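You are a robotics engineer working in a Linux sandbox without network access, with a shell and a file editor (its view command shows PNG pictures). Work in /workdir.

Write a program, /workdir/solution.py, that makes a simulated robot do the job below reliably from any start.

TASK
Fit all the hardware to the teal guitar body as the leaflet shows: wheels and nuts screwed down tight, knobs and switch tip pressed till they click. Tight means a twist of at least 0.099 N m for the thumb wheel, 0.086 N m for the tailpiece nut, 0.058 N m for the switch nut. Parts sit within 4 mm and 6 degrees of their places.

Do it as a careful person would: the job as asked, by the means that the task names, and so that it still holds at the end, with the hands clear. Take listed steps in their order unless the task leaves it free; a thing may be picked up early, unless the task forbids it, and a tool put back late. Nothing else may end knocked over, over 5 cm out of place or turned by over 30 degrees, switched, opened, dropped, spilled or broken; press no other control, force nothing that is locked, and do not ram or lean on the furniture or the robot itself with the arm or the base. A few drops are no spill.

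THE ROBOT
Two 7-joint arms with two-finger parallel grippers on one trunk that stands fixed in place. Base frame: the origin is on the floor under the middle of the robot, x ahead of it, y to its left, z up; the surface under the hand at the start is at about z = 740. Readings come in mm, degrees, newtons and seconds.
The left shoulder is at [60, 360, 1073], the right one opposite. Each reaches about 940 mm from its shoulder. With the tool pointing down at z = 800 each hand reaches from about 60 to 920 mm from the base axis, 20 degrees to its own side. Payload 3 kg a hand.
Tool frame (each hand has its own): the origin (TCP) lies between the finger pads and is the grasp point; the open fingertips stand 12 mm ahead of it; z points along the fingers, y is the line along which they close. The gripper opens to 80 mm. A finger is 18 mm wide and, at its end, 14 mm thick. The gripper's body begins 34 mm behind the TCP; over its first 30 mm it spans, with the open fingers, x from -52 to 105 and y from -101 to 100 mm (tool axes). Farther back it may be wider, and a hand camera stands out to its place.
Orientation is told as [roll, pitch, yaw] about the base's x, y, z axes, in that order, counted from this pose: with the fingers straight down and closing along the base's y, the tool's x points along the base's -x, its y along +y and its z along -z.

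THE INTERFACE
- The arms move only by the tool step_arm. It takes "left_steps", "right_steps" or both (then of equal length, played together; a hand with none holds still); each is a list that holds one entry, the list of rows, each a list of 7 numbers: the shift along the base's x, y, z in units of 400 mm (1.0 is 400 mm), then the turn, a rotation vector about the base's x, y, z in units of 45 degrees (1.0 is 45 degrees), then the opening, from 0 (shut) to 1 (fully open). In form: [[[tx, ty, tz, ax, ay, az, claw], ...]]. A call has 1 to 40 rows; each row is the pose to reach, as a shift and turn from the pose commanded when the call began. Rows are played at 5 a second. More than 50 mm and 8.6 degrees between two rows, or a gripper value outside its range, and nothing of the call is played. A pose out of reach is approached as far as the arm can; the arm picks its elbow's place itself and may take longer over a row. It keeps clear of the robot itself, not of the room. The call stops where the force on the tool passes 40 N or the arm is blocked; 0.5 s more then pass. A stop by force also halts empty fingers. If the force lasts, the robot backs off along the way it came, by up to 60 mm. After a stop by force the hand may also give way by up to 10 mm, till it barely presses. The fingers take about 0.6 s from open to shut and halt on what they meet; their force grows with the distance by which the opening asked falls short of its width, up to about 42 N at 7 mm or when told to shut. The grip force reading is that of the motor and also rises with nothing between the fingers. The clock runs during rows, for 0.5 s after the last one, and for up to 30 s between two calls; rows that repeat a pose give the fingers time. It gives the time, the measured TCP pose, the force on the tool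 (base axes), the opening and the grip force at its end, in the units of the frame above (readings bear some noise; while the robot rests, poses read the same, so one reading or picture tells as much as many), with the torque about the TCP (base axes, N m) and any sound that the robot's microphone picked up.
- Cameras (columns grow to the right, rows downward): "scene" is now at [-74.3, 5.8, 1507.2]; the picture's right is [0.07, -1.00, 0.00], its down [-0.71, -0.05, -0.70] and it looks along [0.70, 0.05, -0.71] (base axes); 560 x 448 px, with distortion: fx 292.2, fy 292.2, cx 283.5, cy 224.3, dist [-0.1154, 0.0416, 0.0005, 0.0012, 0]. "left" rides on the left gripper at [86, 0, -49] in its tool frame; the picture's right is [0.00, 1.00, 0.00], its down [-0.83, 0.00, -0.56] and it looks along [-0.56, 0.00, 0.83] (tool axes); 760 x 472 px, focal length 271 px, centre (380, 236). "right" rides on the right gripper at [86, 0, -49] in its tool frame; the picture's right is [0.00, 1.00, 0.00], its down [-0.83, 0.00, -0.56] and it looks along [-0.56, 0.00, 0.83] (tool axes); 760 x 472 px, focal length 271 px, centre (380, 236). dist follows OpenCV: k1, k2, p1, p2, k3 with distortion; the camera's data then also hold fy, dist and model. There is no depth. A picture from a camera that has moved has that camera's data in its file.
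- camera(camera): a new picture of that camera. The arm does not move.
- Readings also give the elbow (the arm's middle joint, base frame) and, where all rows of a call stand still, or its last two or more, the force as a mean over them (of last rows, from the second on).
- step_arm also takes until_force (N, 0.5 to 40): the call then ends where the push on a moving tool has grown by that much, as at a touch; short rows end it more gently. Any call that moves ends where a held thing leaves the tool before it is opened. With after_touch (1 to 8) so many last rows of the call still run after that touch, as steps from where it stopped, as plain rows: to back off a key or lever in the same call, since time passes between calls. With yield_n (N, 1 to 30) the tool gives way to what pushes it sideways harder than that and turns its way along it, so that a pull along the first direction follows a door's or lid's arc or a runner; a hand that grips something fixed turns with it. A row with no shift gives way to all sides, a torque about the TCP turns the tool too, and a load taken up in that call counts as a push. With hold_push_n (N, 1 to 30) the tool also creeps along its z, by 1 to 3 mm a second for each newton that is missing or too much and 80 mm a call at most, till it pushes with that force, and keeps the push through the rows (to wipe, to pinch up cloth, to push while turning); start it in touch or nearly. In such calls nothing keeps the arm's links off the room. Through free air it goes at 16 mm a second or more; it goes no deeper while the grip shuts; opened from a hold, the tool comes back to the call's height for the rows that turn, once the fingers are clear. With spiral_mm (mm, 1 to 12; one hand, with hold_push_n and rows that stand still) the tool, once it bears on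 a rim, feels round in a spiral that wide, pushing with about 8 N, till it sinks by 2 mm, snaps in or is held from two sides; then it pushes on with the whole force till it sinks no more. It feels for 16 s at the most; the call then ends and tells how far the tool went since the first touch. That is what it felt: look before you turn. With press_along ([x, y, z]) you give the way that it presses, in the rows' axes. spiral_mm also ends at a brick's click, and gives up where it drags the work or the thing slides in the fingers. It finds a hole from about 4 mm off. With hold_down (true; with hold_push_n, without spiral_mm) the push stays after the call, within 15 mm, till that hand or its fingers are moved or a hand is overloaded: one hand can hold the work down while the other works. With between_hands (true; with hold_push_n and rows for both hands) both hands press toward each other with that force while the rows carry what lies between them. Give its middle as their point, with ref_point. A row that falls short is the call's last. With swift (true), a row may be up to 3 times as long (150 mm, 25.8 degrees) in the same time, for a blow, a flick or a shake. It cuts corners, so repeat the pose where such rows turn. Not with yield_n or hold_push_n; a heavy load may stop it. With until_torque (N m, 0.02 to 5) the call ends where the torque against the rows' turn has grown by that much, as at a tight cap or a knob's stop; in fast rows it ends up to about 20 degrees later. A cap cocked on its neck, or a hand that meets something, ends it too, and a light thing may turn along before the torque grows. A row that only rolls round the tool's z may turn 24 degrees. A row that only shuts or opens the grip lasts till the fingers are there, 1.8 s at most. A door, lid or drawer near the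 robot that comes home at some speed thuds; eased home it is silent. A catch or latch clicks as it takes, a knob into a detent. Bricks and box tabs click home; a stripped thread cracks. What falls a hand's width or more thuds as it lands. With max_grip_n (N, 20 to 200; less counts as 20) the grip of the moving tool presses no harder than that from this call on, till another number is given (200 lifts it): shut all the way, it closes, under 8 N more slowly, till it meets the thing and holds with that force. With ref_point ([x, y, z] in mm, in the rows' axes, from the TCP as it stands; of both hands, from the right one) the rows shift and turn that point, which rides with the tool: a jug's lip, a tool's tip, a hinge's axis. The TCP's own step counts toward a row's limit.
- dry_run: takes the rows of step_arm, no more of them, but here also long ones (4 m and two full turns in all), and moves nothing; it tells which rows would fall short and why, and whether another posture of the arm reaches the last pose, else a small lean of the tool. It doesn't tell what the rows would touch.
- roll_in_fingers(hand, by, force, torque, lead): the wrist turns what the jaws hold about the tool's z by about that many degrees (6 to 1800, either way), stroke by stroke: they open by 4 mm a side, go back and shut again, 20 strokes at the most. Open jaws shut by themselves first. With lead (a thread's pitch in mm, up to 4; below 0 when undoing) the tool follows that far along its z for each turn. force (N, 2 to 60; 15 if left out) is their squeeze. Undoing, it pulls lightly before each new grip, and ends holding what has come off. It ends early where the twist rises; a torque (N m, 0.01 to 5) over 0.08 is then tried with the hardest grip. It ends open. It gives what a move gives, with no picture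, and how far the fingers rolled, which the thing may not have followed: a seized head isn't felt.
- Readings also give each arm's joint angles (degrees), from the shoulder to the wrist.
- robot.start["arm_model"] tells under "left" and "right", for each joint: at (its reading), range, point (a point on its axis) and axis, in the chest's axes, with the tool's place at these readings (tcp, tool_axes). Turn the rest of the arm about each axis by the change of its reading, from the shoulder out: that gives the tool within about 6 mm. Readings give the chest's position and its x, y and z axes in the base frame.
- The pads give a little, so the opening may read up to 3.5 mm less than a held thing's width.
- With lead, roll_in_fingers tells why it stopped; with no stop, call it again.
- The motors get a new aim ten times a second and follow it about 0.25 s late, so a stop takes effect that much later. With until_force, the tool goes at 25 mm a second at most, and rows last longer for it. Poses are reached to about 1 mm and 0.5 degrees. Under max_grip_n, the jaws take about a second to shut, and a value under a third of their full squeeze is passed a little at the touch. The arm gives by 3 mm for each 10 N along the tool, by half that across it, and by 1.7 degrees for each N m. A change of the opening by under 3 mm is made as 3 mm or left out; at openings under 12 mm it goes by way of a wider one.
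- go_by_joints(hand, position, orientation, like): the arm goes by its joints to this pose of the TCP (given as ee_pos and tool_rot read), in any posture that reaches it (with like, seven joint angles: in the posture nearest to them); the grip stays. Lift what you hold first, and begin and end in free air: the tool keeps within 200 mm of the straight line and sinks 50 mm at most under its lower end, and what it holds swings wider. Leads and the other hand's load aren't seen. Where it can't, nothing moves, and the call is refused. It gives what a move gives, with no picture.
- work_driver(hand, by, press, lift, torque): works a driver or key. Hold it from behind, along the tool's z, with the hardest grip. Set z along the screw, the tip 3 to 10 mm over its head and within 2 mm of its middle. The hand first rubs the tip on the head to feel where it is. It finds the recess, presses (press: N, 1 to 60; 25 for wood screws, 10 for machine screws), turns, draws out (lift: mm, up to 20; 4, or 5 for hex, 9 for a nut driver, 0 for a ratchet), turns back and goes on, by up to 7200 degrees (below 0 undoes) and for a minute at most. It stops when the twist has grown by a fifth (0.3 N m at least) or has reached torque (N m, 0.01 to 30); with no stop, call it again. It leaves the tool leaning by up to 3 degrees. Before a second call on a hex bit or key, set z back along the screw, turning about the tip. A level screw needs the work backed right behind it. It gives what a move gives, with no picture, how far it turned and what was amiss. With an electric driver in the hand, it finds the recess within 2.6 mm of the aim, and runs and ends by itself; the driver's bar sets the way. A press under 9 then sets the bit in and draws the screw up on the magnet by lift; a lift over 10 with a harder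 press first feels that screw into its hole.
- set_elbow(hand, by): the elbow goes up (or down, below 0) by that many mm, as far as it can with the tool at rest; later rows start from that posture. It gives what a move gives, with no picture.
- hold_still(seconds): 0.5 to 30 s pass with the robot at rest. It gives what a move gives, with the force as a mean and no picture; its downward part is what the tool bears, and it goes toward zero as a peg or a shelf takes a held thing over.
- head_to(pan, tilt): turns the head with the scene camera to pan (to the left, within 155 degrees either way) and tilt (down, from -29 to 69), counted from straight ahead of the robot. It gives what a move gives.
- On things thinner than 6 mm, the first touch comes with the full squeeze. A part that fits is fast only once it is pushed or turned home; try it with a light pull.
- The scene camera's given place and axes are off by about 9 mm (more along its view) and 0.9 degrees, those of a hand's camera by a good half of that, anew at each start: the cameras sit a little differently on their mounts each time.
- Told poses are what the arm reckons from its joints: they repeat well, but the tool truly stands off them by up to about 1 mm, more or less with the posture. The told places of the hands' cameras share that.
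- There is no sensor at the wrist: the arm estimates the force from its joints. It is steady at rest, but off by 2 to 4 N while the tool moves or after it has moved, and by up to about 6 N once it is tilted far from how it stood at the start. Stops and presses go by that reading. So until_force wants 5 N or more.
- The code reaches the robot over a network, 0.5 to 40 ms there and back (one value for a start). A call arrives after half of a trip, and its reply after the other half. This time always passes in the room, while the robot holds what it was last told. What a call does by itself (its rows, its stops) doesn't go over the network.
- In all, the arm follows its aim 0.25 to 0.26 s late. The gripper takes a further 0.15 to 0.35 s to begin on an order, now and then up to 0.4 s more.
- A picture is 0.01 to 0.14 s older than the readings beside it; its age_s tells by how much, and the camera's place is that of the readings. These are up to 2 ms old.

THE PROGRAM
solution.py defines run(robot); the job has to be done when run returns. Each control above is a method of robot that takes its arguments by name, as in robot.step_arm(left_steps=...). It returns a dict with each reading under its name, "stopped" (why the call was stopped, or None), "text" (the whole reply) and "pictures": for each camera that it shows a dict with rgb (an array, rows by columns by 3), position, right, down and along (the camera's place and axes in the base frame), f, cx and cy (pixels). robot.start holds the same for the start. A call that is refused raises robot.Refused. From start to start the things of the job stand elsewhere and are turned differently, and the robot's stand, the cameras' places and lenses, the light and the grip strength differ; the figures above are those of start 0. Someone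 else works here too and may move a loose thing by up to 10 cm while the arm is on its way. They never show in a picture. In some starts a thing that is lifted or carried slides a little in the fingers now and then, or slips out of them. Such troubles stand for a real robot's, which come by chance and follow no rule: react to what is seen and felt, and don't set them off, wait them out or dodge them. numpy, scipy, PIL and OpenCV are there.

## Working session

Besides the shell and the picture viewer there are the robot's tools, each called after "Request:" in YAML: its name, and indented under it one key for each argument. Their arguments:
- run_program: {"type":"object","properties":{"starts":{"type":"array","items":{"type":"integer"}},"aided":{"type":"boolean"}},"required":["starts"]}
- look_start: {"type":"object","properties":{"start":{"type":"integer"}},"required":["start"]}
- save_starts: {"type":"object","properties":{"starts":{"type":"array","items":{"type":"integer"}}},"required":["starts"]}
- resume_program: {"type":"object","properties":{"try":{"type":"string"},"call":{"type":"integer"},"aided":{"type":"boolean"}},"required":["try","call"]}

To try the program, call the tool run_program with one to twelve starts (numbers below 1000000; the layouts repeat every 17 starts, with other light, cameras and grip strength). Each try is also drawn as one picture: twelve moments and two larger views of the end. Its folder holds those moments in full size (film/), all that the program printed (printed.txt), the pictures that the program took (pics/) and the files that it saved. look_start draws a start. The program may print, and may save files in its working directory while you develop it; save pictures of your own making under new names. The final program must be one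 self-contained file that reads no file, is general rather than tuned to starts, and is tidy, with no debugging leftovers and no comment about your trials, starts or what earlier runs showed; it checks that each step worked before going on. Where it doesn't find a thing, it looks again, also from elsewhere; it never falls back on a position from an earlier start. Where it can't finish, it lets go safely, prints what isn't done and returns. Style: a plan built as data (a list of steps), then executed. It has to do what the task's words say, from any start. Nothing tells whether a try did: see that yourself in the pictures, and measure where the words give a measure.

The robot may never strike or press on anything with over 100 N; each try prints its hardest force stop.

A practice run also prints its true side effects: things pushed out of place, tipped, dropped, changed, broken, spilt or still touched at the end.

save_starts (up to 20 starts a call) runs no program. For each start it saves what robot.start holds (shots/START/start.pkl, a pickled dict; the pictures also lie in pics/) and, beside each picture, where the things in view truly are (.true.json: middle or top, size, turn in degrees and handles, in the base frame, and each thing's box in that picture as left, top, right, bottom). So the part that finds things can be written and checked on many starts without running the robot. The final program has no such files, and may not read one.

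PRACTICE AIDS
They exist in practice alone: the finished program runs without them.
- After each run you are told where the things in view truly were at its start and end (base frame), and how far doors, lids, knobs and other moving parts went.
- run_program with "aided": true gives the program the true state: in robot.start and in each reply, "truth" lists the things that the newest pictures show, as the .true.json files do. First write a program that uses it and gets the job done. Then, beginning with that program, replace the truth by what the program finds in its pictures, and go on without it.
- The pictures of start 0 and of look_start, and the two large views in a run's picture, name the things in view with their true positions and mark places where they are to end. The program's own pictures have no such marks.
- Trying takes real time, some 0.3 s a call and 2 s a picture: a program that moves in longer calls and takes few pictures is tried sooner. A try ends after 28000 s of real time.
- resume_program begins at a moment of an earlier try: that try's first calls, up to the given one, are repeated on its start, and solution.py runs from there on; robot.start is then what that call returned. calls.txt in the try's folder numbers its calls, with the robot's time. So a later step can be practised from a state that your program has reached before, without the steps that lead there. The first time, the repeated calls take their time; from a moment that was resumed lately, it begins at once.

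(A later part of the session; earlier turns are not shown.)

View /workdir/v/m.png

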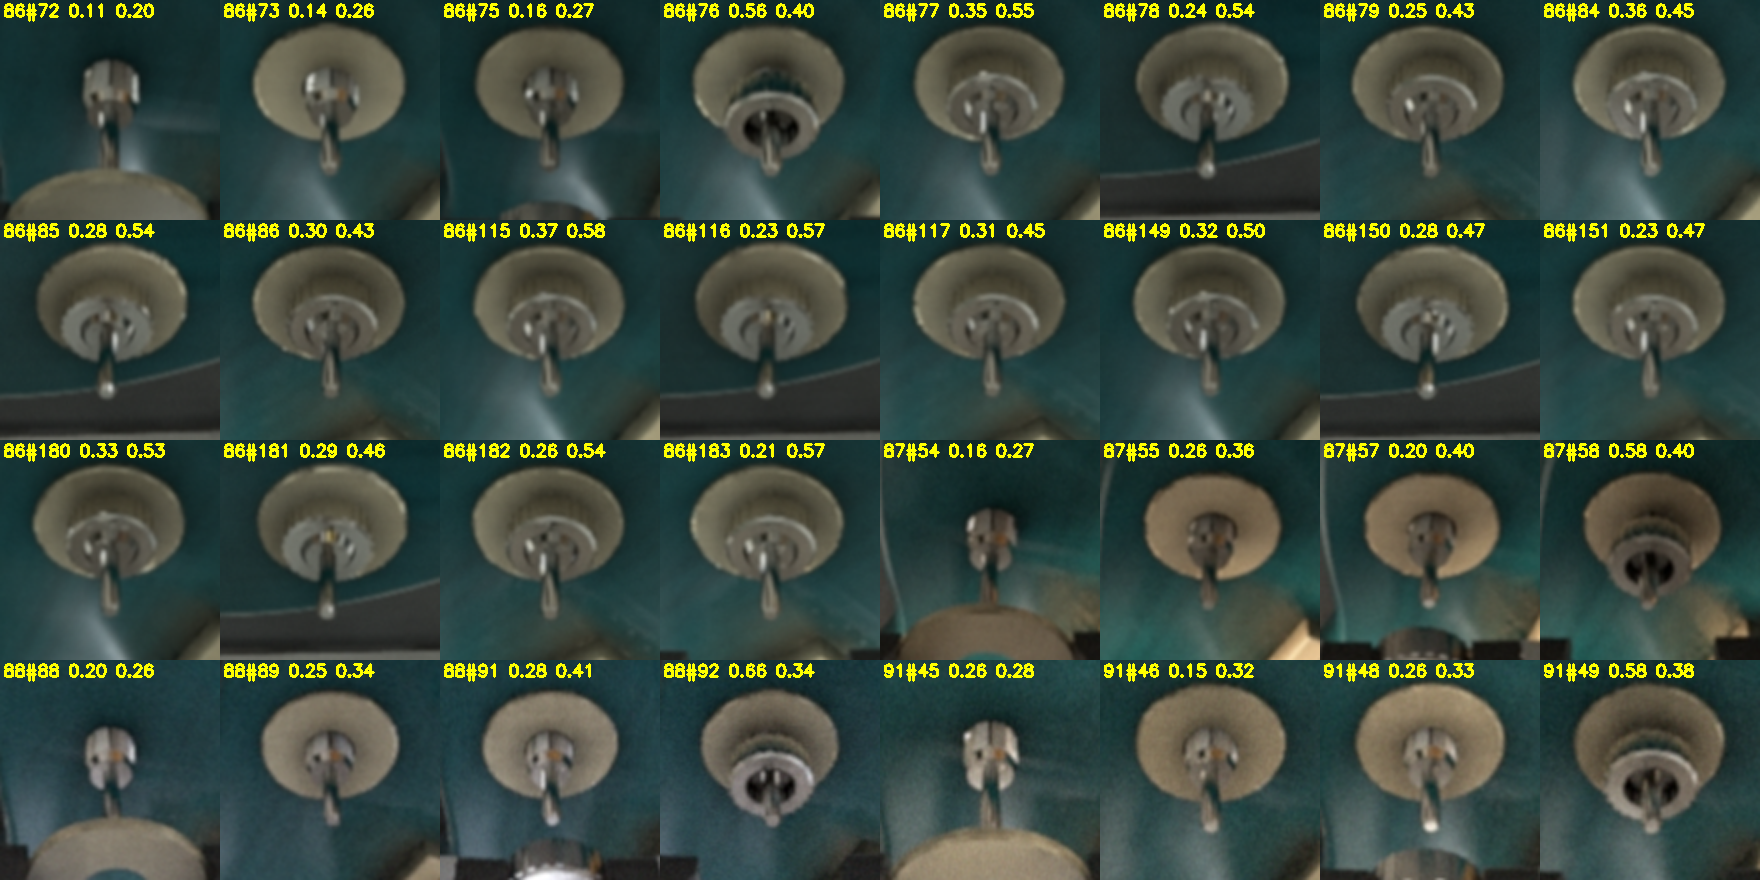

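```bash
cd /workdir && cmp solution.py solution_034.py && echo same && wc -l solution.py && cat src/70_job.py
```

```text
same
2100 solution.py
# ---------------------------------------------------------------------------------------------
# The job
# ---------------------------------------------------------------------------------------------

TRIES = 12
SPOT_CONTRAST = 0.27


class Job:
    """`arm` is the arm at work. Parts of the `upset` kinds may have fallen, and may lie any way up."""

    def __init__(self, robot):
        self.robot, self.bench = robot, Bench()
        self.arms = [Arm(robot, 'left'), Arm(robot, 'right')]
        self.to_do, self.upset = list(PLAN), set()

    # Getting about

    def arms_near(self, point):
        return sorted(self.arms, key=lambda arm: apart(arm.shoulder, point))

    def withdraw(self, arm):
        """Draws the hand up from among the things."""
        top = self.bench.above(arm.aim, arm.held)
        if top[2] > arm.aim[2] + 2:
            arm.go(top, stride=20)

    def drive(self, arm, goal, opening):
        """Takes the hand to the goal. An arm that is wound up or finds no way is unwound first, far from the leaflet."""
        bench, gap = self.bench, arm.gap if opening is None else opening
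        self.withdraw(arm)
        way = bench.route(arm, goal, gap)
        if bench.front and (way is None or abs(arm.joints[0]) > 120):
            note('unwind', arm.side, arm.joints)
            arm.go(np.r_[min(arm.aim[0], bench.front + 150), arm.aim[1], arm.rest[2], arm.aim[3:]])
            arm.unwind()
            way = bench.route(arm, goal, gap)
        if way is None:
            bench.out_of_reach.append((arm, goal))
            raise Trouble(f'no way is clear for the {arm.side} hand')
        arm.opening = arm.opening if opening is None else opening
        arm.move(*way)

    def park(self, arm):
        if np.abs(arm.aim - arm.rest).max() > 10:
            self.drive(arm, arm.rest, None)

    def travel(self, arm, goal, opening=None):
        """Parks the other arm and takes this hand to the goal."""
        self.park(self.arms[arm is self.arms[0]])
        self.arm = arm
        self.drive(arm, goal, opening)

    def look_from(self, eye, pitch, yaw=0.0, opening=80, arm=None):
        """A view from that point, or from as near to it as the hand has room and reach."""
        arm = arm or self.arms_near(eye)[0]
        wanted = camera_aim(eye, yaw, pitch)
        for aim in np.linspace(wanted, (450, 300 * arm.sign, *wanted[2:]), 15):
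            if arm.reaches(aim, 0.5) and self.bench.clearance([aim], opening) > 15:
                break
        self.travel(arm, aim, opening)
        return arm.look()

    # Looking

    def spot_body(self):
        """Roughly where the body lies, as the scene camera sees it with the arms out of the way."""
        for arm in self.arms:
            self.park(arm)
        for pan, tilt in ((0, 50), (30, 45), (-30, 45), (0, 65)):
            self.robot.head_to(pan=pan, tilt=tilt)
            centre = spot_teal(View(self.robot.camera(camera='scene')['pictures']['scene']))
            if centre is not None:
                return centre
        raise Trouble('the guitar body is not in sight')

    def calibrate_camera(self, arm):
        """Finds the body, and how this hand's camera sits on its mount. Gives a view of the body."""
        for height in (190, 170, 210):
            centre = self.spot_body() if self.bench.body is None or height != 190 else self.bench.body.frame[:3, 3]
            views = [self.look_from(carry(pose(centre, yaw), (-85, 0, height)), 0, yaw, opening, arm)
                     for yaw, opening in ((0, 80), (-90 * arm.sign, 24))]
            mount, body = mount_from_pads(views), Body(None)
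            views[0].remount(mount)
            body.frame, _ = body.search(views[0], centre[:2], 90, range(0, 360, 3))
            mount, share = calibrate(views, body, mount)
            note('calibrated', arm.side, mount, share, body.frame[:3, 3], heading(body.frame))
            if share > 0.68:
                arm.mount, self.bench.body = mount, body
                return views[0]
        raise Trouble(f"the {arm.side} camera doesn't show the guitar body clearly")

    def survey(self):
        """Finds the body, the table, the leaflet and the loose parts."""
        bench = self.bench
        middle = [self.calibrate_camera(arm) for arm in self.arms]
        x, y = bench.body.frame[:2, 3]
        views = {sign: [self.look_from((x + dx, y + sign * dy, z), pitch) for dx, dy, z, pitch in
                        ((-140, 140, 1010, 25), (-75, 350, 1070, 20))] for sign in (-1, 1)}
        wide = [views[-1][1], views[1][1]]
        front = find_table_front(wide, bench.body) or find_table_front(
            [self.look_from((x - 170, y + dy, 1030), 20) for dy in (300, -300)], bench.body)
        if front is None:
            raise Trouble("the table's edge is not in sight")
        sides = [find_table_side(views[sign], front, y, sign) for sign in (-1, 1)]
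        leaflet, share = find_leaflet(middle + wide, front + 600, bench.body)
        note('room', front, sides, leaflet[:2, 3], heading(leaflet), share)
        if share > 0.5:
            bench.furnish(front, sides, leaflet, 420)
        else:
            bench.furnish(front, sides, pose((front + 365, y, TABLE)), 700)
        for sign in (1, -1):
            views[sign].append(self.look_from((x + 75, y + sign * 350, 1020), 0))
            self.take_stock(views[sign], (front + 295, y + sign * 290), (295, 290))

    def models(self, kinds):
        """The ways in which parts of these kinds may lie, as far as they are still wanted."""
        return [kind.lying(tilt) for kind in kinds if any(step.kind is kind for step in self.to_do)
                for tilt in (0, 90, *kind.slants) if tilt == kind.tilt or kind in self.upset and kind.may_tip]

    def take_stock(self, views, centre, half):
        """Brings the list of loose parts up to date within a patch of the table."""
        bench, screens = self.bench, self.bench.body.bulk
        within_patch = [part for part in bench.loose if (np.abs(part.middle[:2] - centre) < half).all() and not part.on_body]
        seen = [appraise(part, views, screens) for part in within_patch]
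        seen += find_parts(views, self.models(KINDS), centre, half, TABLE, bench.may_lie, screens)
        parts = [part for part in bench.loose if part not in within_patch] + list(map(bench.as_known, seen))
        bench.note_parts(likeliest(parts, [step.kind for step in self.to_do]))
        note('stock', [(part.kind.name, part.tilt + part.askew, *part.middle.round().tolist(), round(float(part.score), 2)) for part in bench.loose])

    def take_stock_of_body(self, views):
        """Brings the list of loose parts up to date on the body. A part is the likelier, the more teal it hides."""
        bench, body, wanted = self.bench, self.bench.body, [step.kind for step in self.to_do]
        bulk, bares = body.bulk, [body.bare(view) for view in views]
        masks = [np.dstack([bare, bare * ~view.teal]) for view, bare in zip(views, bares)]

        def hiding(part):
            """The share that it hides of the teal behind it, less what a small part in a pocket is granted."""
            core = carry(part.frame, part.kind.solid.core())
            seen = [(view, mask, unhidden(core, view.eye, bulk)) for view, mask in zip(views, masks)]
            bare, hidden = sum((view.sample(view.project(points[None]), mask)[0].sum(0) / len(core)
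                                for view, mask, points in seen if len(points)), np.zeros(2))
            return (hidden + 0.09 * part.solid.round) / (bare + 0.3) - 0.3

        def allowed(part):
            return bench.may_lie(part) and hiding(part) > -0.1

        def rated(parts):
            return [bench.as_known(replace(part, score=part.score + 0.3 * hiding(part))) for part in parts if allowed(part)]
        levels = [(body.frame[:3, 3], 200)] + [(carry(body.frame, pocket.frame[:3, 3]), 36) for pocket in POCKETS]
        parts = [part for part in bench.loose if not part.on_body]
        for at, half in levels:
            parts += rated(find_parts(views, self.models(self.upset), at[:2], half, at[2], allowed, bulk + body.solids))
        for kind in self.upset:
            found = [part for part in likeliest(parts, wanted) if part.kind is kind]
            if sum(part.score > 0.75 + 0.15 * part.on_body for part in found) < wanted.count(kind):
                parts += rated(find_askew(views, kind, body, [part.middle for part in found if part.on_body]))
        bench.note_parts(likeliest(parts, wanted))
        note('stock', [(part.kind.name, part.tilt + part.askew, *part.middle.round().tolist(), round(float(part.score), 2)) for part in bench.loose])

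    def look_round(self, point):
        """Takes stock of the table round a point, from two sides."""
        views = [self.look_from((point[0] + dx, point[1] + dy, z), pitch)
                 for dx, dy, z, pitch in ((-110, 50, 980, 10), (-20, -50, 970, 25))]
        self.take_stock(views, point[:2], (150, 170))

    def look_again(self, part):
        """Takes stock of the body or the table, wherever the part was last seen."""
        if part.on_body:
            self.look_over_body()
        else:
            self.look_round(part.middle)

    def searches(self):
        """The looks that cover the table and the body, beginning near the hand."""
        middle = self.bench.body.frame[1, 3]
        patches = [(self.bench.front + dx, middle + dy) for dx in (130, 400) for dy in (400, 140, -140, -400)]
        way = [self.arm.aim]
        while patches:
            patches.sort(key=lambda patch: apart(patch, way[-1]))
            way.append(patches.pop(0))
            yield functools.partial(self.look_round, way[-1])
        yield self.look_over_body

    def find(self, kind, searches):
        """The likeliest loose part of a kind, first of all one on the body. While one is missing, it is searched for."""
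        wanted = [step.kind for step in self.to_do].count(kind)
        while len(self.bench.parts_of(kind, 0.6 if kind in self.upset else 0.45)) < wanted:
            self.upset.add(kind)
            search = next(searches, None)
            if search is None:
                break
            search()
        if not self.bench.parts_of(kind, 0):
            raise Trouble(f'no {kind.name} is in sight')
        return max(self.bench.parts_of(kind, 0), key=lambda part: part.score + (part.on_body and part.score > 0.6))

    def look_over_body(self):
        """Finds the body anew, wherever it has gone, and any loose part that lies on it."""
        body, views = self.bench.body, []
        for along, back, pitch in ((-80, 60, 10), (-25, 145, 0), (60, 50, 10), (115, 145, 0)):
            view = self.look_from(carry(body.frame, (along, 0, 190)) - (back, 0, 0), pitch)
            frame, share = body.track(view, body.frame)
            if share < 0.6:
                frame, share = body.search(view, body.frame[:2, 3], 130, heading(body.frame) + np.arange(-60, 61, 3))
            note('body anew', frame[:3, 3], heading(frame), share)
            if share > 0.55:
                body.frame, views = frame, views + [view]
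        if not views:
            raise Trouble('the guitar body is not where it was')
        self.take_stock_of_body(views)

    def track_body(self, view, doubtful=()):
        """Follows the body's small shifts in a close view. The doubtful solids may stand on it."""
        body = self.bench.body
        body.doubtful = doubtful
        frame, share = body.track(view, pose((*body.frame[:2, 3], BODY_TOP), heading(body.frame)))
        note('track', frame[:3, 3], heading(frame), share)
        if share < 0.45:
            raise Trouble('the guitar body is not where it was')
        body.frame = frame

    def which_way_up(self, part):
        """The part as it really lies, judged by the end at which its hole or its poles show."""
        face, guesses, contrasts = 1 if part.kind.spots[0][2] else -1, (part, part.reversed), {}
        for side in (face, -face):
            way = self.bench.viewpoint(self.arms_near(part.middle), part.middle, carry(part.ground, (100 * side, 0, 130)))
            if way is None or max(contrasts.values(), default=0) > 1.5 * SPOT_CONTRAST:
                break
            self.travel(*way, 80)
            view = self.arm.look()
            sight = (view.eye - part.middle) / np.linalg.norm(view.eye - part.middle)
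            for guess in guesses:
                if face * guess.frame[:3, 2] @ sight > 0.35:
                    contrast = spot_contrast(refine(guess, [view], reaches=(7, 5, 3, 2, 1.5)), view)
                    contrasts[guess] = max(contrast, contrasts.get(guess, 0))
        note('which way', part.kind.name, part.tilt, [round(contrasts.get(guess, -1), 2) for guess in guesses])
        best = max(guesses, key=lambda guess: contrasts.get(guess, SPOT_CONTRAST))
        self.bench.exchange(part, best)
        return best

    def inspect(self, arm, part):
        """Looks closely at a loose part. Gives it as it really is and lies, or None if it is gone."""
        view, base = arm.look(), part.ground[2, 3]
        screens = self.bench.body.bulk + self.bench.body.solids

        def fitted(kind, near):
            guess = near if part.askew else kind.lying(part.tilt, (*near.middle[:2], base), heading(part.ground))
            reaches = (7, 5, 3, 2, 1.5) if near is part else (4, 3, 2, 1.5)
            return appraise(refine(guess, [view], screens, reaches, (1.5,) * 6 if part.askew else None), [view], screens)
        nearby = [part, *itertools.islice(propose(view, part, part.middle[:2], 16, base), 0 if part.askew else 4)]
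        match, fit = max(((shape_match(fit, view, screens)[0], fit) for fit in (fitted(part.kind, near) for near in nearby)),
                         key=lambda pair: pair[0])
        trusted = part.score > 0.65
        fit.score = max(fit.score, 0.8 * match * trusted)
        rivals = [fitted(kind, fit) for kind in KINDS if kind is not part.kind and kind.solid.round == part.solid.round
                  and np.allclose(kind.solid.half[:2], part.solid.half[:2], rtol=0.3) and not (part.tilt or part.on_body)]
        best = max([fit, *rivals], key=lambda guess: guess.score + 0.1 * (trusted and guess is fit))
        note('inspect', part.kind.name, best.middle, best.middle - part.middle, round(match, 2), [(g.kind.name, round(g.score, 2)) for g in [fit, *rivals]])
        seen = [best] if best.score > 0.4 else []
        self.bench.exchange(part, *seen)
        return best if seen else None

    def height_in_place(self, arm, step, heights):
        """The height at which the view shows the step's part at its place, near one of these; or None."""
        view, body = arm.look(), self.bench.body
        self.track_body(view, [step.kind.solid.placed(step.frame(height)) for height in heights])
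        screens = body.bulk + [solid.placed(body.frame) for solid in body.parts.values()]
< truncated lines 273-284 >
...Gets a part for the step into a hand that can set it in, moving or righting it first if need be.

        While other parts are unaccounted for, the spot that it is to be moved to is looked at first.
        """
        bench, searches, looked = self.bench, self.searches(), False
        for _ in range(TRIES):
            part = self.find(step.kind, searches)
            if part.kind.spots and not part.askew and part.tilt % 90 == 0 and (part.tilt or part.kind in self.upset):
                part = self.which_way_up(part)
            way = bench.way_to_take(self.arms_near(part.middle), part, step)
            if way is None:
                self.draw_clear(part)
                part.score = min(part.score, 0.4)
                bench.misses.append(part)
                self.look_again(part)
                continue
            arm, grip, put_down = way
            if put_down is not None and not looked and sum(other.score > 0.45 for other in bench.loose) < len(self.to_do):
                self.look_round(put_down)
                looked = True
                continue
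            note('way', step.kind.name, part.middle, part.tilt, arm.side, grip, put_down)
            aim = arm.wind(grip.aim(part))
            self.travel(arm, bench.above(aim), grip.opening(part))
            if not arm.feel_to(backed(aim, aim[2] + 42)):
                raise Trouble(f'something stands in the way to the {step.kind.name}')
            seen = self.inspect(arm, part)
            if seen is None:
                bench.misses.append(part)
                self.look_again(part)
            elif (seen.kind is part.kind and apart(seen.middle, part.middle) < 6
                  and abs(wrap(heading(seen.ground) - heading(part.ground))) < 15):
                self.take(arm, seen, grip)
                if put_down is None:
                    bench.level = CARRY_LEVEL
                    return arm
                self.put_down(arm, put_down)
        raise Trouble(f'the {step.kind.name} could not be picked up')

    def draw_clear(self, part):
        """Presses on a part that lies close by a wall, and draws it to where the fingers can get round it."""
        way = self.bench.way_to_draw(self.arms_near(part.middle), part)
        note('drag', part.middle, way and (way[0].side, *way[1:]))
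        if way:
            arm, aim, shift = way
            self.travel(arm, self.bench.above(aim), 0)
            if arm.feel_to(aim) and not arm.feel_to(lifted(aim, -9), stride=2):
                arm.go(arm.aim + np.r_[shift, 0, 0], stride=2, hold_push_n=10, press_along=[0, 0, -1])
            arm.go(lifted(arm.aim, 15))

    def take(self, arm, part, grip):
        """Lowers the open hand round the part, shuts it and lifts."""
        aim = arm.wind(grip.aim(part))
        if not arm.feel_to(backed(aim, aim[2] + 35), aim) and arm.aim[2] > aim[2] + 1.5:
            self.bench.bad_aims.append(aim)
            raise Trouble(f'the fingers met something beside the {part.kind.name}')
        if not part.askew and part.top < aim[2] - fingers_below(aim[4]) + 2:
            arm.go(lifted(aim, -1.3))
        held = grip.held(part, arm.aim)
        arm.close()
        note('took', part.kind.name, arm.aim - aim, arm.gap)
        self.bench.exchange(part)
        unsure = grip.skew or part.askew or part.tilt and part.kind.long
        if not (arm.gap > 0.6 * grip.width(part) if unsure else arm.spans(grip.width(part))):
            self.bench.misses.append(part)
            self.bench.bad_aims.append(aim)
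            arm.open(grip.opening(part))
            raise Trouble(f'the fingers did not get hold of the {part.kind.name}')
        arm.held = held
        arm.move(lifted(aim, 12), self.bench.above(lifted(aim, 12), held), stride=15)

    def put_down(self, arm, aim):
        """Puts the held part down at the aim, and notes where it lies."""
        held = arm.held
        self.travel(arm, self.bench.above(lifted(aim, 12), held))
        arm.feel_to(lifted(aim, 12), aim)
        if arm.aim[2] > aim[2] + 12:
            self.bench.lumps.append(Solid((30, 20), pose((*aim[:2], TABLE))))
            raise Trouble('something lies where a part was to be put down')
        part = held.kind.lying(held.tilt, (*carry(arm.tool, held.middle)[:2], TABLE), heading(arm.tool @ held.ground))
        arm.open(arm.gap + 14)
        self.bench.level = max(self.bench.level, part.top + 12)
        self.withdraw(arm)
        self.bench.loose.append(part)
        if part.tilt != ON_END:
            self.look_round(part.middle)

    def check_hold(self, arm, view):
        """Corrects how the part sits in the fingers, where the view shows that clearly."""
        fit = refine(Part(arm.held.kind, view.tool @ arm.held.frame), [view], (), (8, 6, 4, 3, 2, 1.5),
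                     (1.5, 1.5, 1.0, 0.01, 2, 0.5))
        match, _ = shape_match(fit, view)
        seen = Part(fit.kind, np.linalg.inv(view.tool) @ fit.frame)
        note('hold', round(match, 2), seen.middle - arm.held.middle,
             Rotation.from_matrix(seen.frame[:3, :3] @ arm.held.frame[:3, :3].T).as_rotvec(degrees=True), arm.gap)
        if match > 0.4:
            arm.held = replace(arm.held, frame=pose((seen.middle - arm.held.middle) * (1, 0, 1)) @ arm.held.frame)
        view.blinds += [fit.solid]

    def set_in(self, arm, step):
        """Sets the held part in at its place and lets go of it."""
        bench = self.bench
        yaw = bench.seat_yaw(arm, step, arm.held, -2)
        if yaw is None:
            raise Trouble(f'there is no room to set the {step.kind.name} in')

        def aim(height):
            return bench.seat_aim(arm, step, arm.held, yaw, height)

        def depth():
            return within(bench.body.frame, carry(arm.tool, arm.held.frame[:3, 3]))[2]
        for _ in range(3):
            over = aim(CARRY_LEVEL - BODY_TOP)
            self.travel(arm, np.r_[over[:4], max(over[4], 0)])
            view = arm.look()
            self.check_hold(arm, view)
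            self.track_body(view)
            over = aim(CARRY_LEVEL - BODY_TOP)
            arm.move(over)
            if arm.feel_to(aim(step.entry + 3)):
                arm.feel_to(aim(step.start), stride=2)
            note('lowered', depth(), arm.aim - aim(step.start), arm.push)
            if depth() > step.entry - 2:
                arm.stay(10, hold_push_n=8, spiral_mm=3, press_along=[0, 0, -1])
                note('spiral', depth(), arm.aim - aim(step.start), arm.push)
            if arm.aim[2] - aim(step.start)[2] < max(2.5, 0.4 * (step.entry - step.start)):
                arm.open(arm.gap + 6)
                arm.go(lifted(arm.aim, 12), bench.above(lifted(arm.aim, 12)), stride=15)
                return
            arm.go(over, stride=15)
        raise Trouble(f'the {step.kind.name} does not go in')

    def hand_over_place(self, step, height, opening):
        """Brings an upright hand over the step's place. Gives the arm and the aims that it has room for."""
        choices = [(arm, self.bench.upright_aims(arm, step, height, opening)) for arm in self.arms]
        arm, aims = max(choices, key=lambda choice: min(len(choice[1]), 15) + 0.5 * (choice[0] is self.arm))
        if not aims:
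            raise Trouble(f'no hand has room over the {step.kind.name}')
        centre = self.bench.body.frame[:3, 3]
        facing = min(aims, key=lambda aim: apart(carry(pose(aim[:3], aim[3]), (60, 0, 0)), centre)
                     + (0.3 * abs(aim[3] - arm.aim[3]) if arm is self.arm else 0))
        self.travel(arm, self.bench.above(facing), opening)
        return arm, aims

    def screw(self, step):
        """Runs the part down with a light grip, then tightens it till the twist is well over what is asked.

        The arm reads a twist only roughly, so the mean of several short strokes counts.
        """
        kind = step.kind
        width, lowest = kind.solid.size[0], step.seat + 0.3 * kind.solid.height + FINGERTIP
        arm, aims = self.hand_over_place(step, lowest, width + 8)
        height = self.height_in_place(arm, step, (step.start, step.seat))
        if height is None:
            raise Trouble(f'the {kind.name} is not on its thread')
        first = np.r_[carry(self.bench.body.frame, (*step.place, lowest + step.lead)), aims[-1][3:]]
        sweep = first[3] - aims[0][3]
        arm.move(lifted(first, arm.aim[2] - first[2]))
        if not arm.feel_to(first):
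            raise Trouble(f'the fingers met something beside the {kind.name}')

        def grasp(force):
            arm.close(force)
            if not arm.spans(width):
                raise Trouble(f'the fingers did not get hold of the {kind.name}')

        def stroke(force, by, swing):
            """Turns the part, and tells the twist that falls away as the fingers open."""
            if arm.aim[3] - by < first[3] - sweep - 2:
                arm.roll(first[3] - arm.aim[3], arm.aim[2] - first[2])
                arm.move(first)
            grasp(force)
            arm.roll(-by, step.lead * by / 360, swing)
            twist = arm.twist
            arm.open(width + 8)
            note('stroke', force, by, round(twist - arm.twist, 3), arm.aim[:3] - first[:3])
            return twist - arm.twist

        def pull():
            """Tries the part with a light pull. One that lies upside down sinks past the thread, and comes off."""
            grasp(FIRM_GRIP)
            gripped = arm.aim
            if arm.feel_to(lifted(gripped, 8), stride=1) and arm.spans(width):
                loose = kind.lying(180 * sunk, carry(self.bench.body.frame, (*step.place, height)))
                arm.held = Grip(0).held(loose, gripped)
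                raise Trouble(f'the {kind.name} does not take its thread')
            arm.open(width + 8)
            arm.move(gripped)
        turns, sunk = (step.start - step.seat) / step.lead + 0.3, height < (step.start + step.seat) / 2
        if sunk:
            pull()
        for share in (1, 0.3, 0.7):
            for _ in range(int(np.ceil(360 * share * turns / sweep))):
                stroke(LIGHT_GRIP, sweep, 23)
            for force, margin in ((FIRM_GRIP, 0.06), (FULL_GRIP, 0.04)):
                twist = np.mean([stroke(force, 12, 2.5) for _ in range(6)])
                if twist > step.tight + margin:
                    print(f'{kind.name}: tight at {twist:.2f} N m, with a {"firm" if force == FIRM_GRIP else "full"} grip')
                    self.withdraw(arm)
                    return
            pull()
        raise Trouble(f'the {kind.name} does not come tight')

    def press(self, step):
        """Presses on the part with the shut fingers, harder and harder, till it clicks."""
        top = step.start + step.kind.solid.height + FINGERTIP
        arm, _ = self.hand_over_place(step, top, 50)
        height = self.height_in_place(arm, step, (step.start, step.start + 4))
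        if height is None:
            raise Trouble(f'the {step.kind.name} is not on its shaft')
        at = carry(self.bench.body.frame, (*step.place, top))
        arm.move(np.r_[at[:2], max(arm.aim[2], at[2] + 14), arm.aim[3:]])
        arm.close(LIGHT_GRIP)
        arm.feel_to(np.r_[at[:2], at[2] - 6, arm.aim[3:]], stride=2)
        for _ in range(25):
            note('press', arm.aim[2] - at[2], arm.push, arm.clicked)
            if arm.clicked or arm.push > 37 or not arm.go(lifted(arm.aim, -1.5)):
                break
        arm.go(np.r_[at[:2], at[2] + 20, arm.aim[3:]], stride=15)
        if not arm.clicked:
            raise Trouble(f'the {step.kind.name} did not click')

    def is_in(self, step, heights, proofs=1):
        """Looks whether the step's part is at its place, at about one of these heights, in so many of three views."""
        arm, aims = self.hand_over_place(step, self.bench.level - BODY_TOP + FINGERTIP, 80)
        for spare, aim in ((2, None), (1, aims[len(aims) // 4]), (0, aims[3 * len(aims) // 4])):
            if aim is not None:
                self.travel(arm, self.bench.above(aim))
            height = self.height_in_place(arm, step, heights)
            proofs -= height is not None and min(heights) - 2.5 < height < max(heights) + 2.5
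            if not 0 < proofs <= spare:
                break
        return proofs == 0

    def recover(self, step, mishap):
        """Frees the hand and sees how things stand after a trouble. Tells whether the part is at its place."""
        self.upset.add(step.kind)
        self.bench.level = CARRY_LEVEL + (0 if step.kind.solid.round else 32)
        self.let_go()
        self.look_over_body()
        if self.is_in(step, (step.start, step.seat), 2):
            place = carry(self.bench.body.frame, (*step.place, 0))
            self.bench.note_parts([part for part in self.bench.loose if apart(part.middle, place) > 8])
            return True
        self.look_round(mishap)
        return False

    def carry_out(self, step):
        """Does one step of the plan, and tries again after a trouble."""
        mishap = None
        for _ in range(TRIES):
            try:
                if mishap is None or not self.recover(step, mishap):
                    for arm in self.arms:
                        arm.clicked = False
                    self.set_in(self.pick_up(step), step)
                if step.finish != 'rest':
                    getattr(self, step.finish)(step)
                if not self.is_in(step, (step.seat,)):
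                    raise Trouble(f'the {step.kind.name} is not seated')
                self.bench.body.parts[step] = step.kind.solid.placed(step.frame(step.seat))
                self.bench.level = CARRY_LEVEL
                self.bench.note_parts([part for part in self.bench.loose if not part.on_body])
                self.to_do.remove(step)
                return
            except Trouble as trouble:
                print(f'{step.kind.name}: {trouble}; looking again')
                mishap = self.arm.aim[:3]
        raise Trouble(f'the {step.kind.name} could not be fitted')

    def let_go(self):
        """Frees the working hand: a held part goes on the table, anything else stays where it is."""
        arm = self.arm
        if arm.held is None and arm.opening == 0 and arm.gap > 3:
            arm.open(arm.gap + 8)
        self.withdraw(arm)
        for _ in range(3):
            if arm.held:
                with contextlib.suppress(Trouble, StopIteration):
                    self.put_down(arm, next(self.bench.put_downs(arm, arm.held, arm.aim))[0])


def run(robot):
    job = Job(robot)
    try:
        job.survey()
        for step in PLAN:
            job.carry_out(step)
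            note('DONE', step.kind.name)
    except Trouble as trouble:
        print(f'Stopping: {trouble}.')
    with contextlib.suppress(Trouble):
        job.let_go()
    for arm in job.arms:
        with contextlib.suppress(Trouble):
            job.park(arm)
    print('Not done: ' + ', '.join(step.kind.name for step in job.to_do) if job.to_do else 'All the hardware is fitted.')
```

```bash
cd /workdir && sed -n 268,290p src/70_job.py && cat t73.py && ls && ls runs 2>/dev/null | tail -14
```

```text
        self.track_body(view, [step.kind.solid.placed(step.frame(height)) for height in heights])
        screens = body.bulk + [solid.placed(body.frame) for solid in body.parts.values()]
        fits = [refine(Part(step.kind, body.frame @ step.frame(height)), [view], screens, (4, 3, 2, 1.5),
                       (0.7, 0.7, 1.5, 0.01, 0.7, 0.7)) for height in heights]
        match, fit = max(((shape_match(fit, view, screens)[0], fit) for fit in fits), key=lambda pair: pair[0])
        match += 0.4 * (step.kind.colour == 'orange') * (colour_match(fit, view) - 0.5)
        x, y, height = within(body.frame, fit.frame[:3, 3])
        note('in place', step.kind.name, round(match, 2), np.array([x - step.place[0], y - step.place[1], height]))
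        return height if match > (0.49 if fit.solid.round else 0.7) and apart((x, y), step.place) < 2.5 else None

    # Handling

    def pick_up(self, step):
        """Gets a part for the step into a hand that can set it in, moving or righting it first if need be.

        While other parts are unaccounted for, the spot that it is to be moved to is looked at first.
        """
        bench, searches, looked = self.bench, self.searches(), False
        for _ in range(TRIES):
            part = self.find(step.kind, searches)
            if part.kind.spots and not part.askew and part.tilt % 90 == 0 and (part.tilt or part.kind in self.upset):
                part = self.which_way_up(part)
            way = bench.way_to_take(self.arms_near(part.middle), part, step)
import sys, pickle
from rv import *
from multiprocessing import Pool
NUT=PLAN[11]
def one(run):
    fs,M,b=setup(run); out=[]; F=b.frame.copy()
    for st in PLAN[:11]: b.parts[st]=st.kind.solid.placed(st.frame(st.seat))
    for i,f in enumerate(fs):
        if i<35: continue
        j=json.load(open(f[:-3]+'json'))
        if np.linalg.norm(np.array(j['position'])-carry(F,(*SWITCH,25)))>140: continue
        v=V(run,i)
        if apart(v.tool[:3,3],carry(F,(*SWITCH,0)))>5 or v.tool[2,2]>-0.99: continue
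        b.doubtful=[NUT.kind.solid.placed(NUT.frame(h)) for h in (8,2)]
        b.frame,sh=b.track(v,pose((*F[:2,3],BODY_TOP),heading(F)))
        v.blinds=[]
        screens=b.bulk+[s.placed(b.frame) for s in b.parts.values()]; r=[]
        for h in (8,2):
            fit=refine(Part(NUT.kind,b.frame@NUT.frame(h)),[v],screens,(4,3,2,1.5),(0.7,0.7,1.5,0.01,0.7,0.7))
            r.append((shape_match(fit,v,screens)[0],within(b.frame,fit.frame[:3,3])[2],[v.support(e,0.7).mean() if len(e)>3 else -1 for e in fit.edges(v,screens)]))
        u,w=v.project(carry(b.frame,(*SWITCH,10)))
        out.append((i,r,cv2.getRectSubPix(cv2.imread(f),(110,110),(float(u),float(w))),b.frame.copy(),v.tool[2,3]))
    return run,out
if __name__=='__main__':
    R=Pool(2).map(one,[f'034_start{k}' for k in range(83,95)]+[f'032_start{k}' for k in (71,72,73,75,76,77,78,79,80,81,82)]); pickle.dump(R,open('/tmp/nut.pkl','wb'))
    for run,out in R: print(run[-2:],' '.join(f'{i}:{r[0][0]:.2f}/{r[1][0]:.2f}' for i,r,*_ in out))
    tiles=[]
    for run,out in R:
        if run[-2:] in ('86','87','88','91'):
            for i,r,im,*_ in out[:(20 if run[-2:]=='86' else 4)]:
                t=cv2.resize(im,(220,220),interpolation=cv2.INTER_CUBIC); cv2.putText(t,f'{run[-2:]}#{i} {r[0][0]:.2f} {r[1][0]:.2f}',(3,16),0,0.55,(0,255,255),2); tiles.append(t)
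    while len(tiles)%8: tiles.append(np.zeros_like(tiles[0]))
    cv2.imwrite('v/m.png',np.vstack([np.hstack(tiles[i:i+8]) for i in range(0,len(tiles),8)]))
build.sh
cal1.pkl
cal1.py
cal2.pkl
cal2.py
cal3.pkl
cal3.py
cal4.py
chk31.py
chk34.py
debug.py
ed.py
ex1.py
ex2.py
ex3.py
ex4.py
ex5.py
ex6.py
ex7.py
ex8.py
final.py
fitg.py
geo.py
gfit.pkl
lg.sh
lib0.py
lib1.py
lk.sh
main.py
mont.py
mounts.pkl
off.py
par.sh
par2.sh
pics
pl.py
runs
rv.py
sheet.py
shots
solution.py
solution_031.py
solution_032.py
solution_034.py
src
src_019
src_022
src_026
src_027
src_028
src_029
src_030
src_031
src_032
src_034
start0
t1.py
t10.py
t11.py
t12.py
t13.py
t14.py
t15.py
t16.py
t2.py
t20.py
t21.py
t22.py
t23.py
t24.py
t25.py
t26.py
t27.py
t28.py
t29.py
t3.py
t30.py
t31.py
t32.py
t33.py
t34.py
t35.py
t36.py
t4.py
t40.py
t41.py
t42.py
t43.py
t44.py
t45.py
t5.py
t50.py
t6.py
t60.py
t61.py
t62.py
t7.py
t70.py
t71.py
t72.py
t73.py
t8.py
t9.py
tips.py
v
vlib.py
033_start2
033_start3
034_start83
034_start84
034_start85
034_start86
034_start87
034_start88
034_start89
034_start90
034_start91
034_start92
034_start93
034_start94
```

```bash
cd /workdir; grep -n "def shape_match" -A32 src/*.py
```

```text
src/45_parts.py:110:def shape_match(part, view, screens=()):
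src/45_parts.py-111-    """How well the view shows the part's edges, from 0 to 1, and what share of its outline is in sight.
src/45_parts.py-112-
src/45_parts.py-113-    The short edges of a box count as much as its long ones.
src/45_parts.py-114-    """
src/45_parts.py-115-    outline, creases, marks = part.edges(view, screens)
src/45_parts.py-116-    groups = [(outline, 3), (creases, 1), (marks, 2)]
src/45_parts.py-117-    if not part.solid.round:
src/45_parts.py-118-        sides = np.vstack([outline, creases])
src/45_parts.py-119-        long = np.abs(sides[:, 3:] @ part.frame[:3, 1]) > 0.9
src/45_parts.py-120-        groups = [(sides[long], 2), (sides[~long], 2), (marks, 2)]
src/45_parts.py-121-    groups = [(view.support(edges, 0.7 if part.solid.round else 1.2).mean(), weight)
src/45_parts.py-122-              for edges, weight in groups if len(edges) > 3]
src/45_parts.py-123-    match = sum(support * weight for support, weight in groups) / max(1, sum(weight for _, weight in groups))
src/45_parts.py-124-    return match, len(outline) / len(part.solid.edges(view.eye)[0])
src/45_parts.py-125-
src/45_parts.py-126-
src/45_parts.py-127-def spot_contrast(part, view):
src/45_parts.py-128-    """How much the part's spots stand out from the face round them, were it lying that way."""
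src/45_parts.py-129-    contrasts = []
src/45_parts.py-130-    for x, y, z, radius in part.kind.spots:
src/45_parts.py-131-        probes = np.vstack([circle(x, y, z, 0.25 * radius), circle(x, y, z, radius + 1.3)])[:, :3]
src/45_parts.py-132-        shifts = level_grid((0, 0), 1.8, 0.6, 0).reshape(-1, 1, 3)
src/45_parts.py-133-        tones = view.sample(view.project(carry(part.frame, probes + shifts)))
src/45_parts.py-134-        middle, (low, high) = tones[:, :10].mean(1), np.percentile(tones[:, 10:], (10, 90), axis=1)
src/45_parts.py-135-        contrasts.append(np.maximum(low - middle, middle - high).max())
src/45_parts.py-136-    return float(np.percentile(contrasts, 75))
src/45_parts.py-137-
src/45_parts.py-138-
src/45_parts.py-139-def appraise(part, views, screens=()):
src/45_parts.py-140-    """The part with its score: how surely the views show it there.
src/45_parts.py-141-
src/45_parts.py-142-    On the table, near views count most, and gold that glares in one view may show its colour in another.
```

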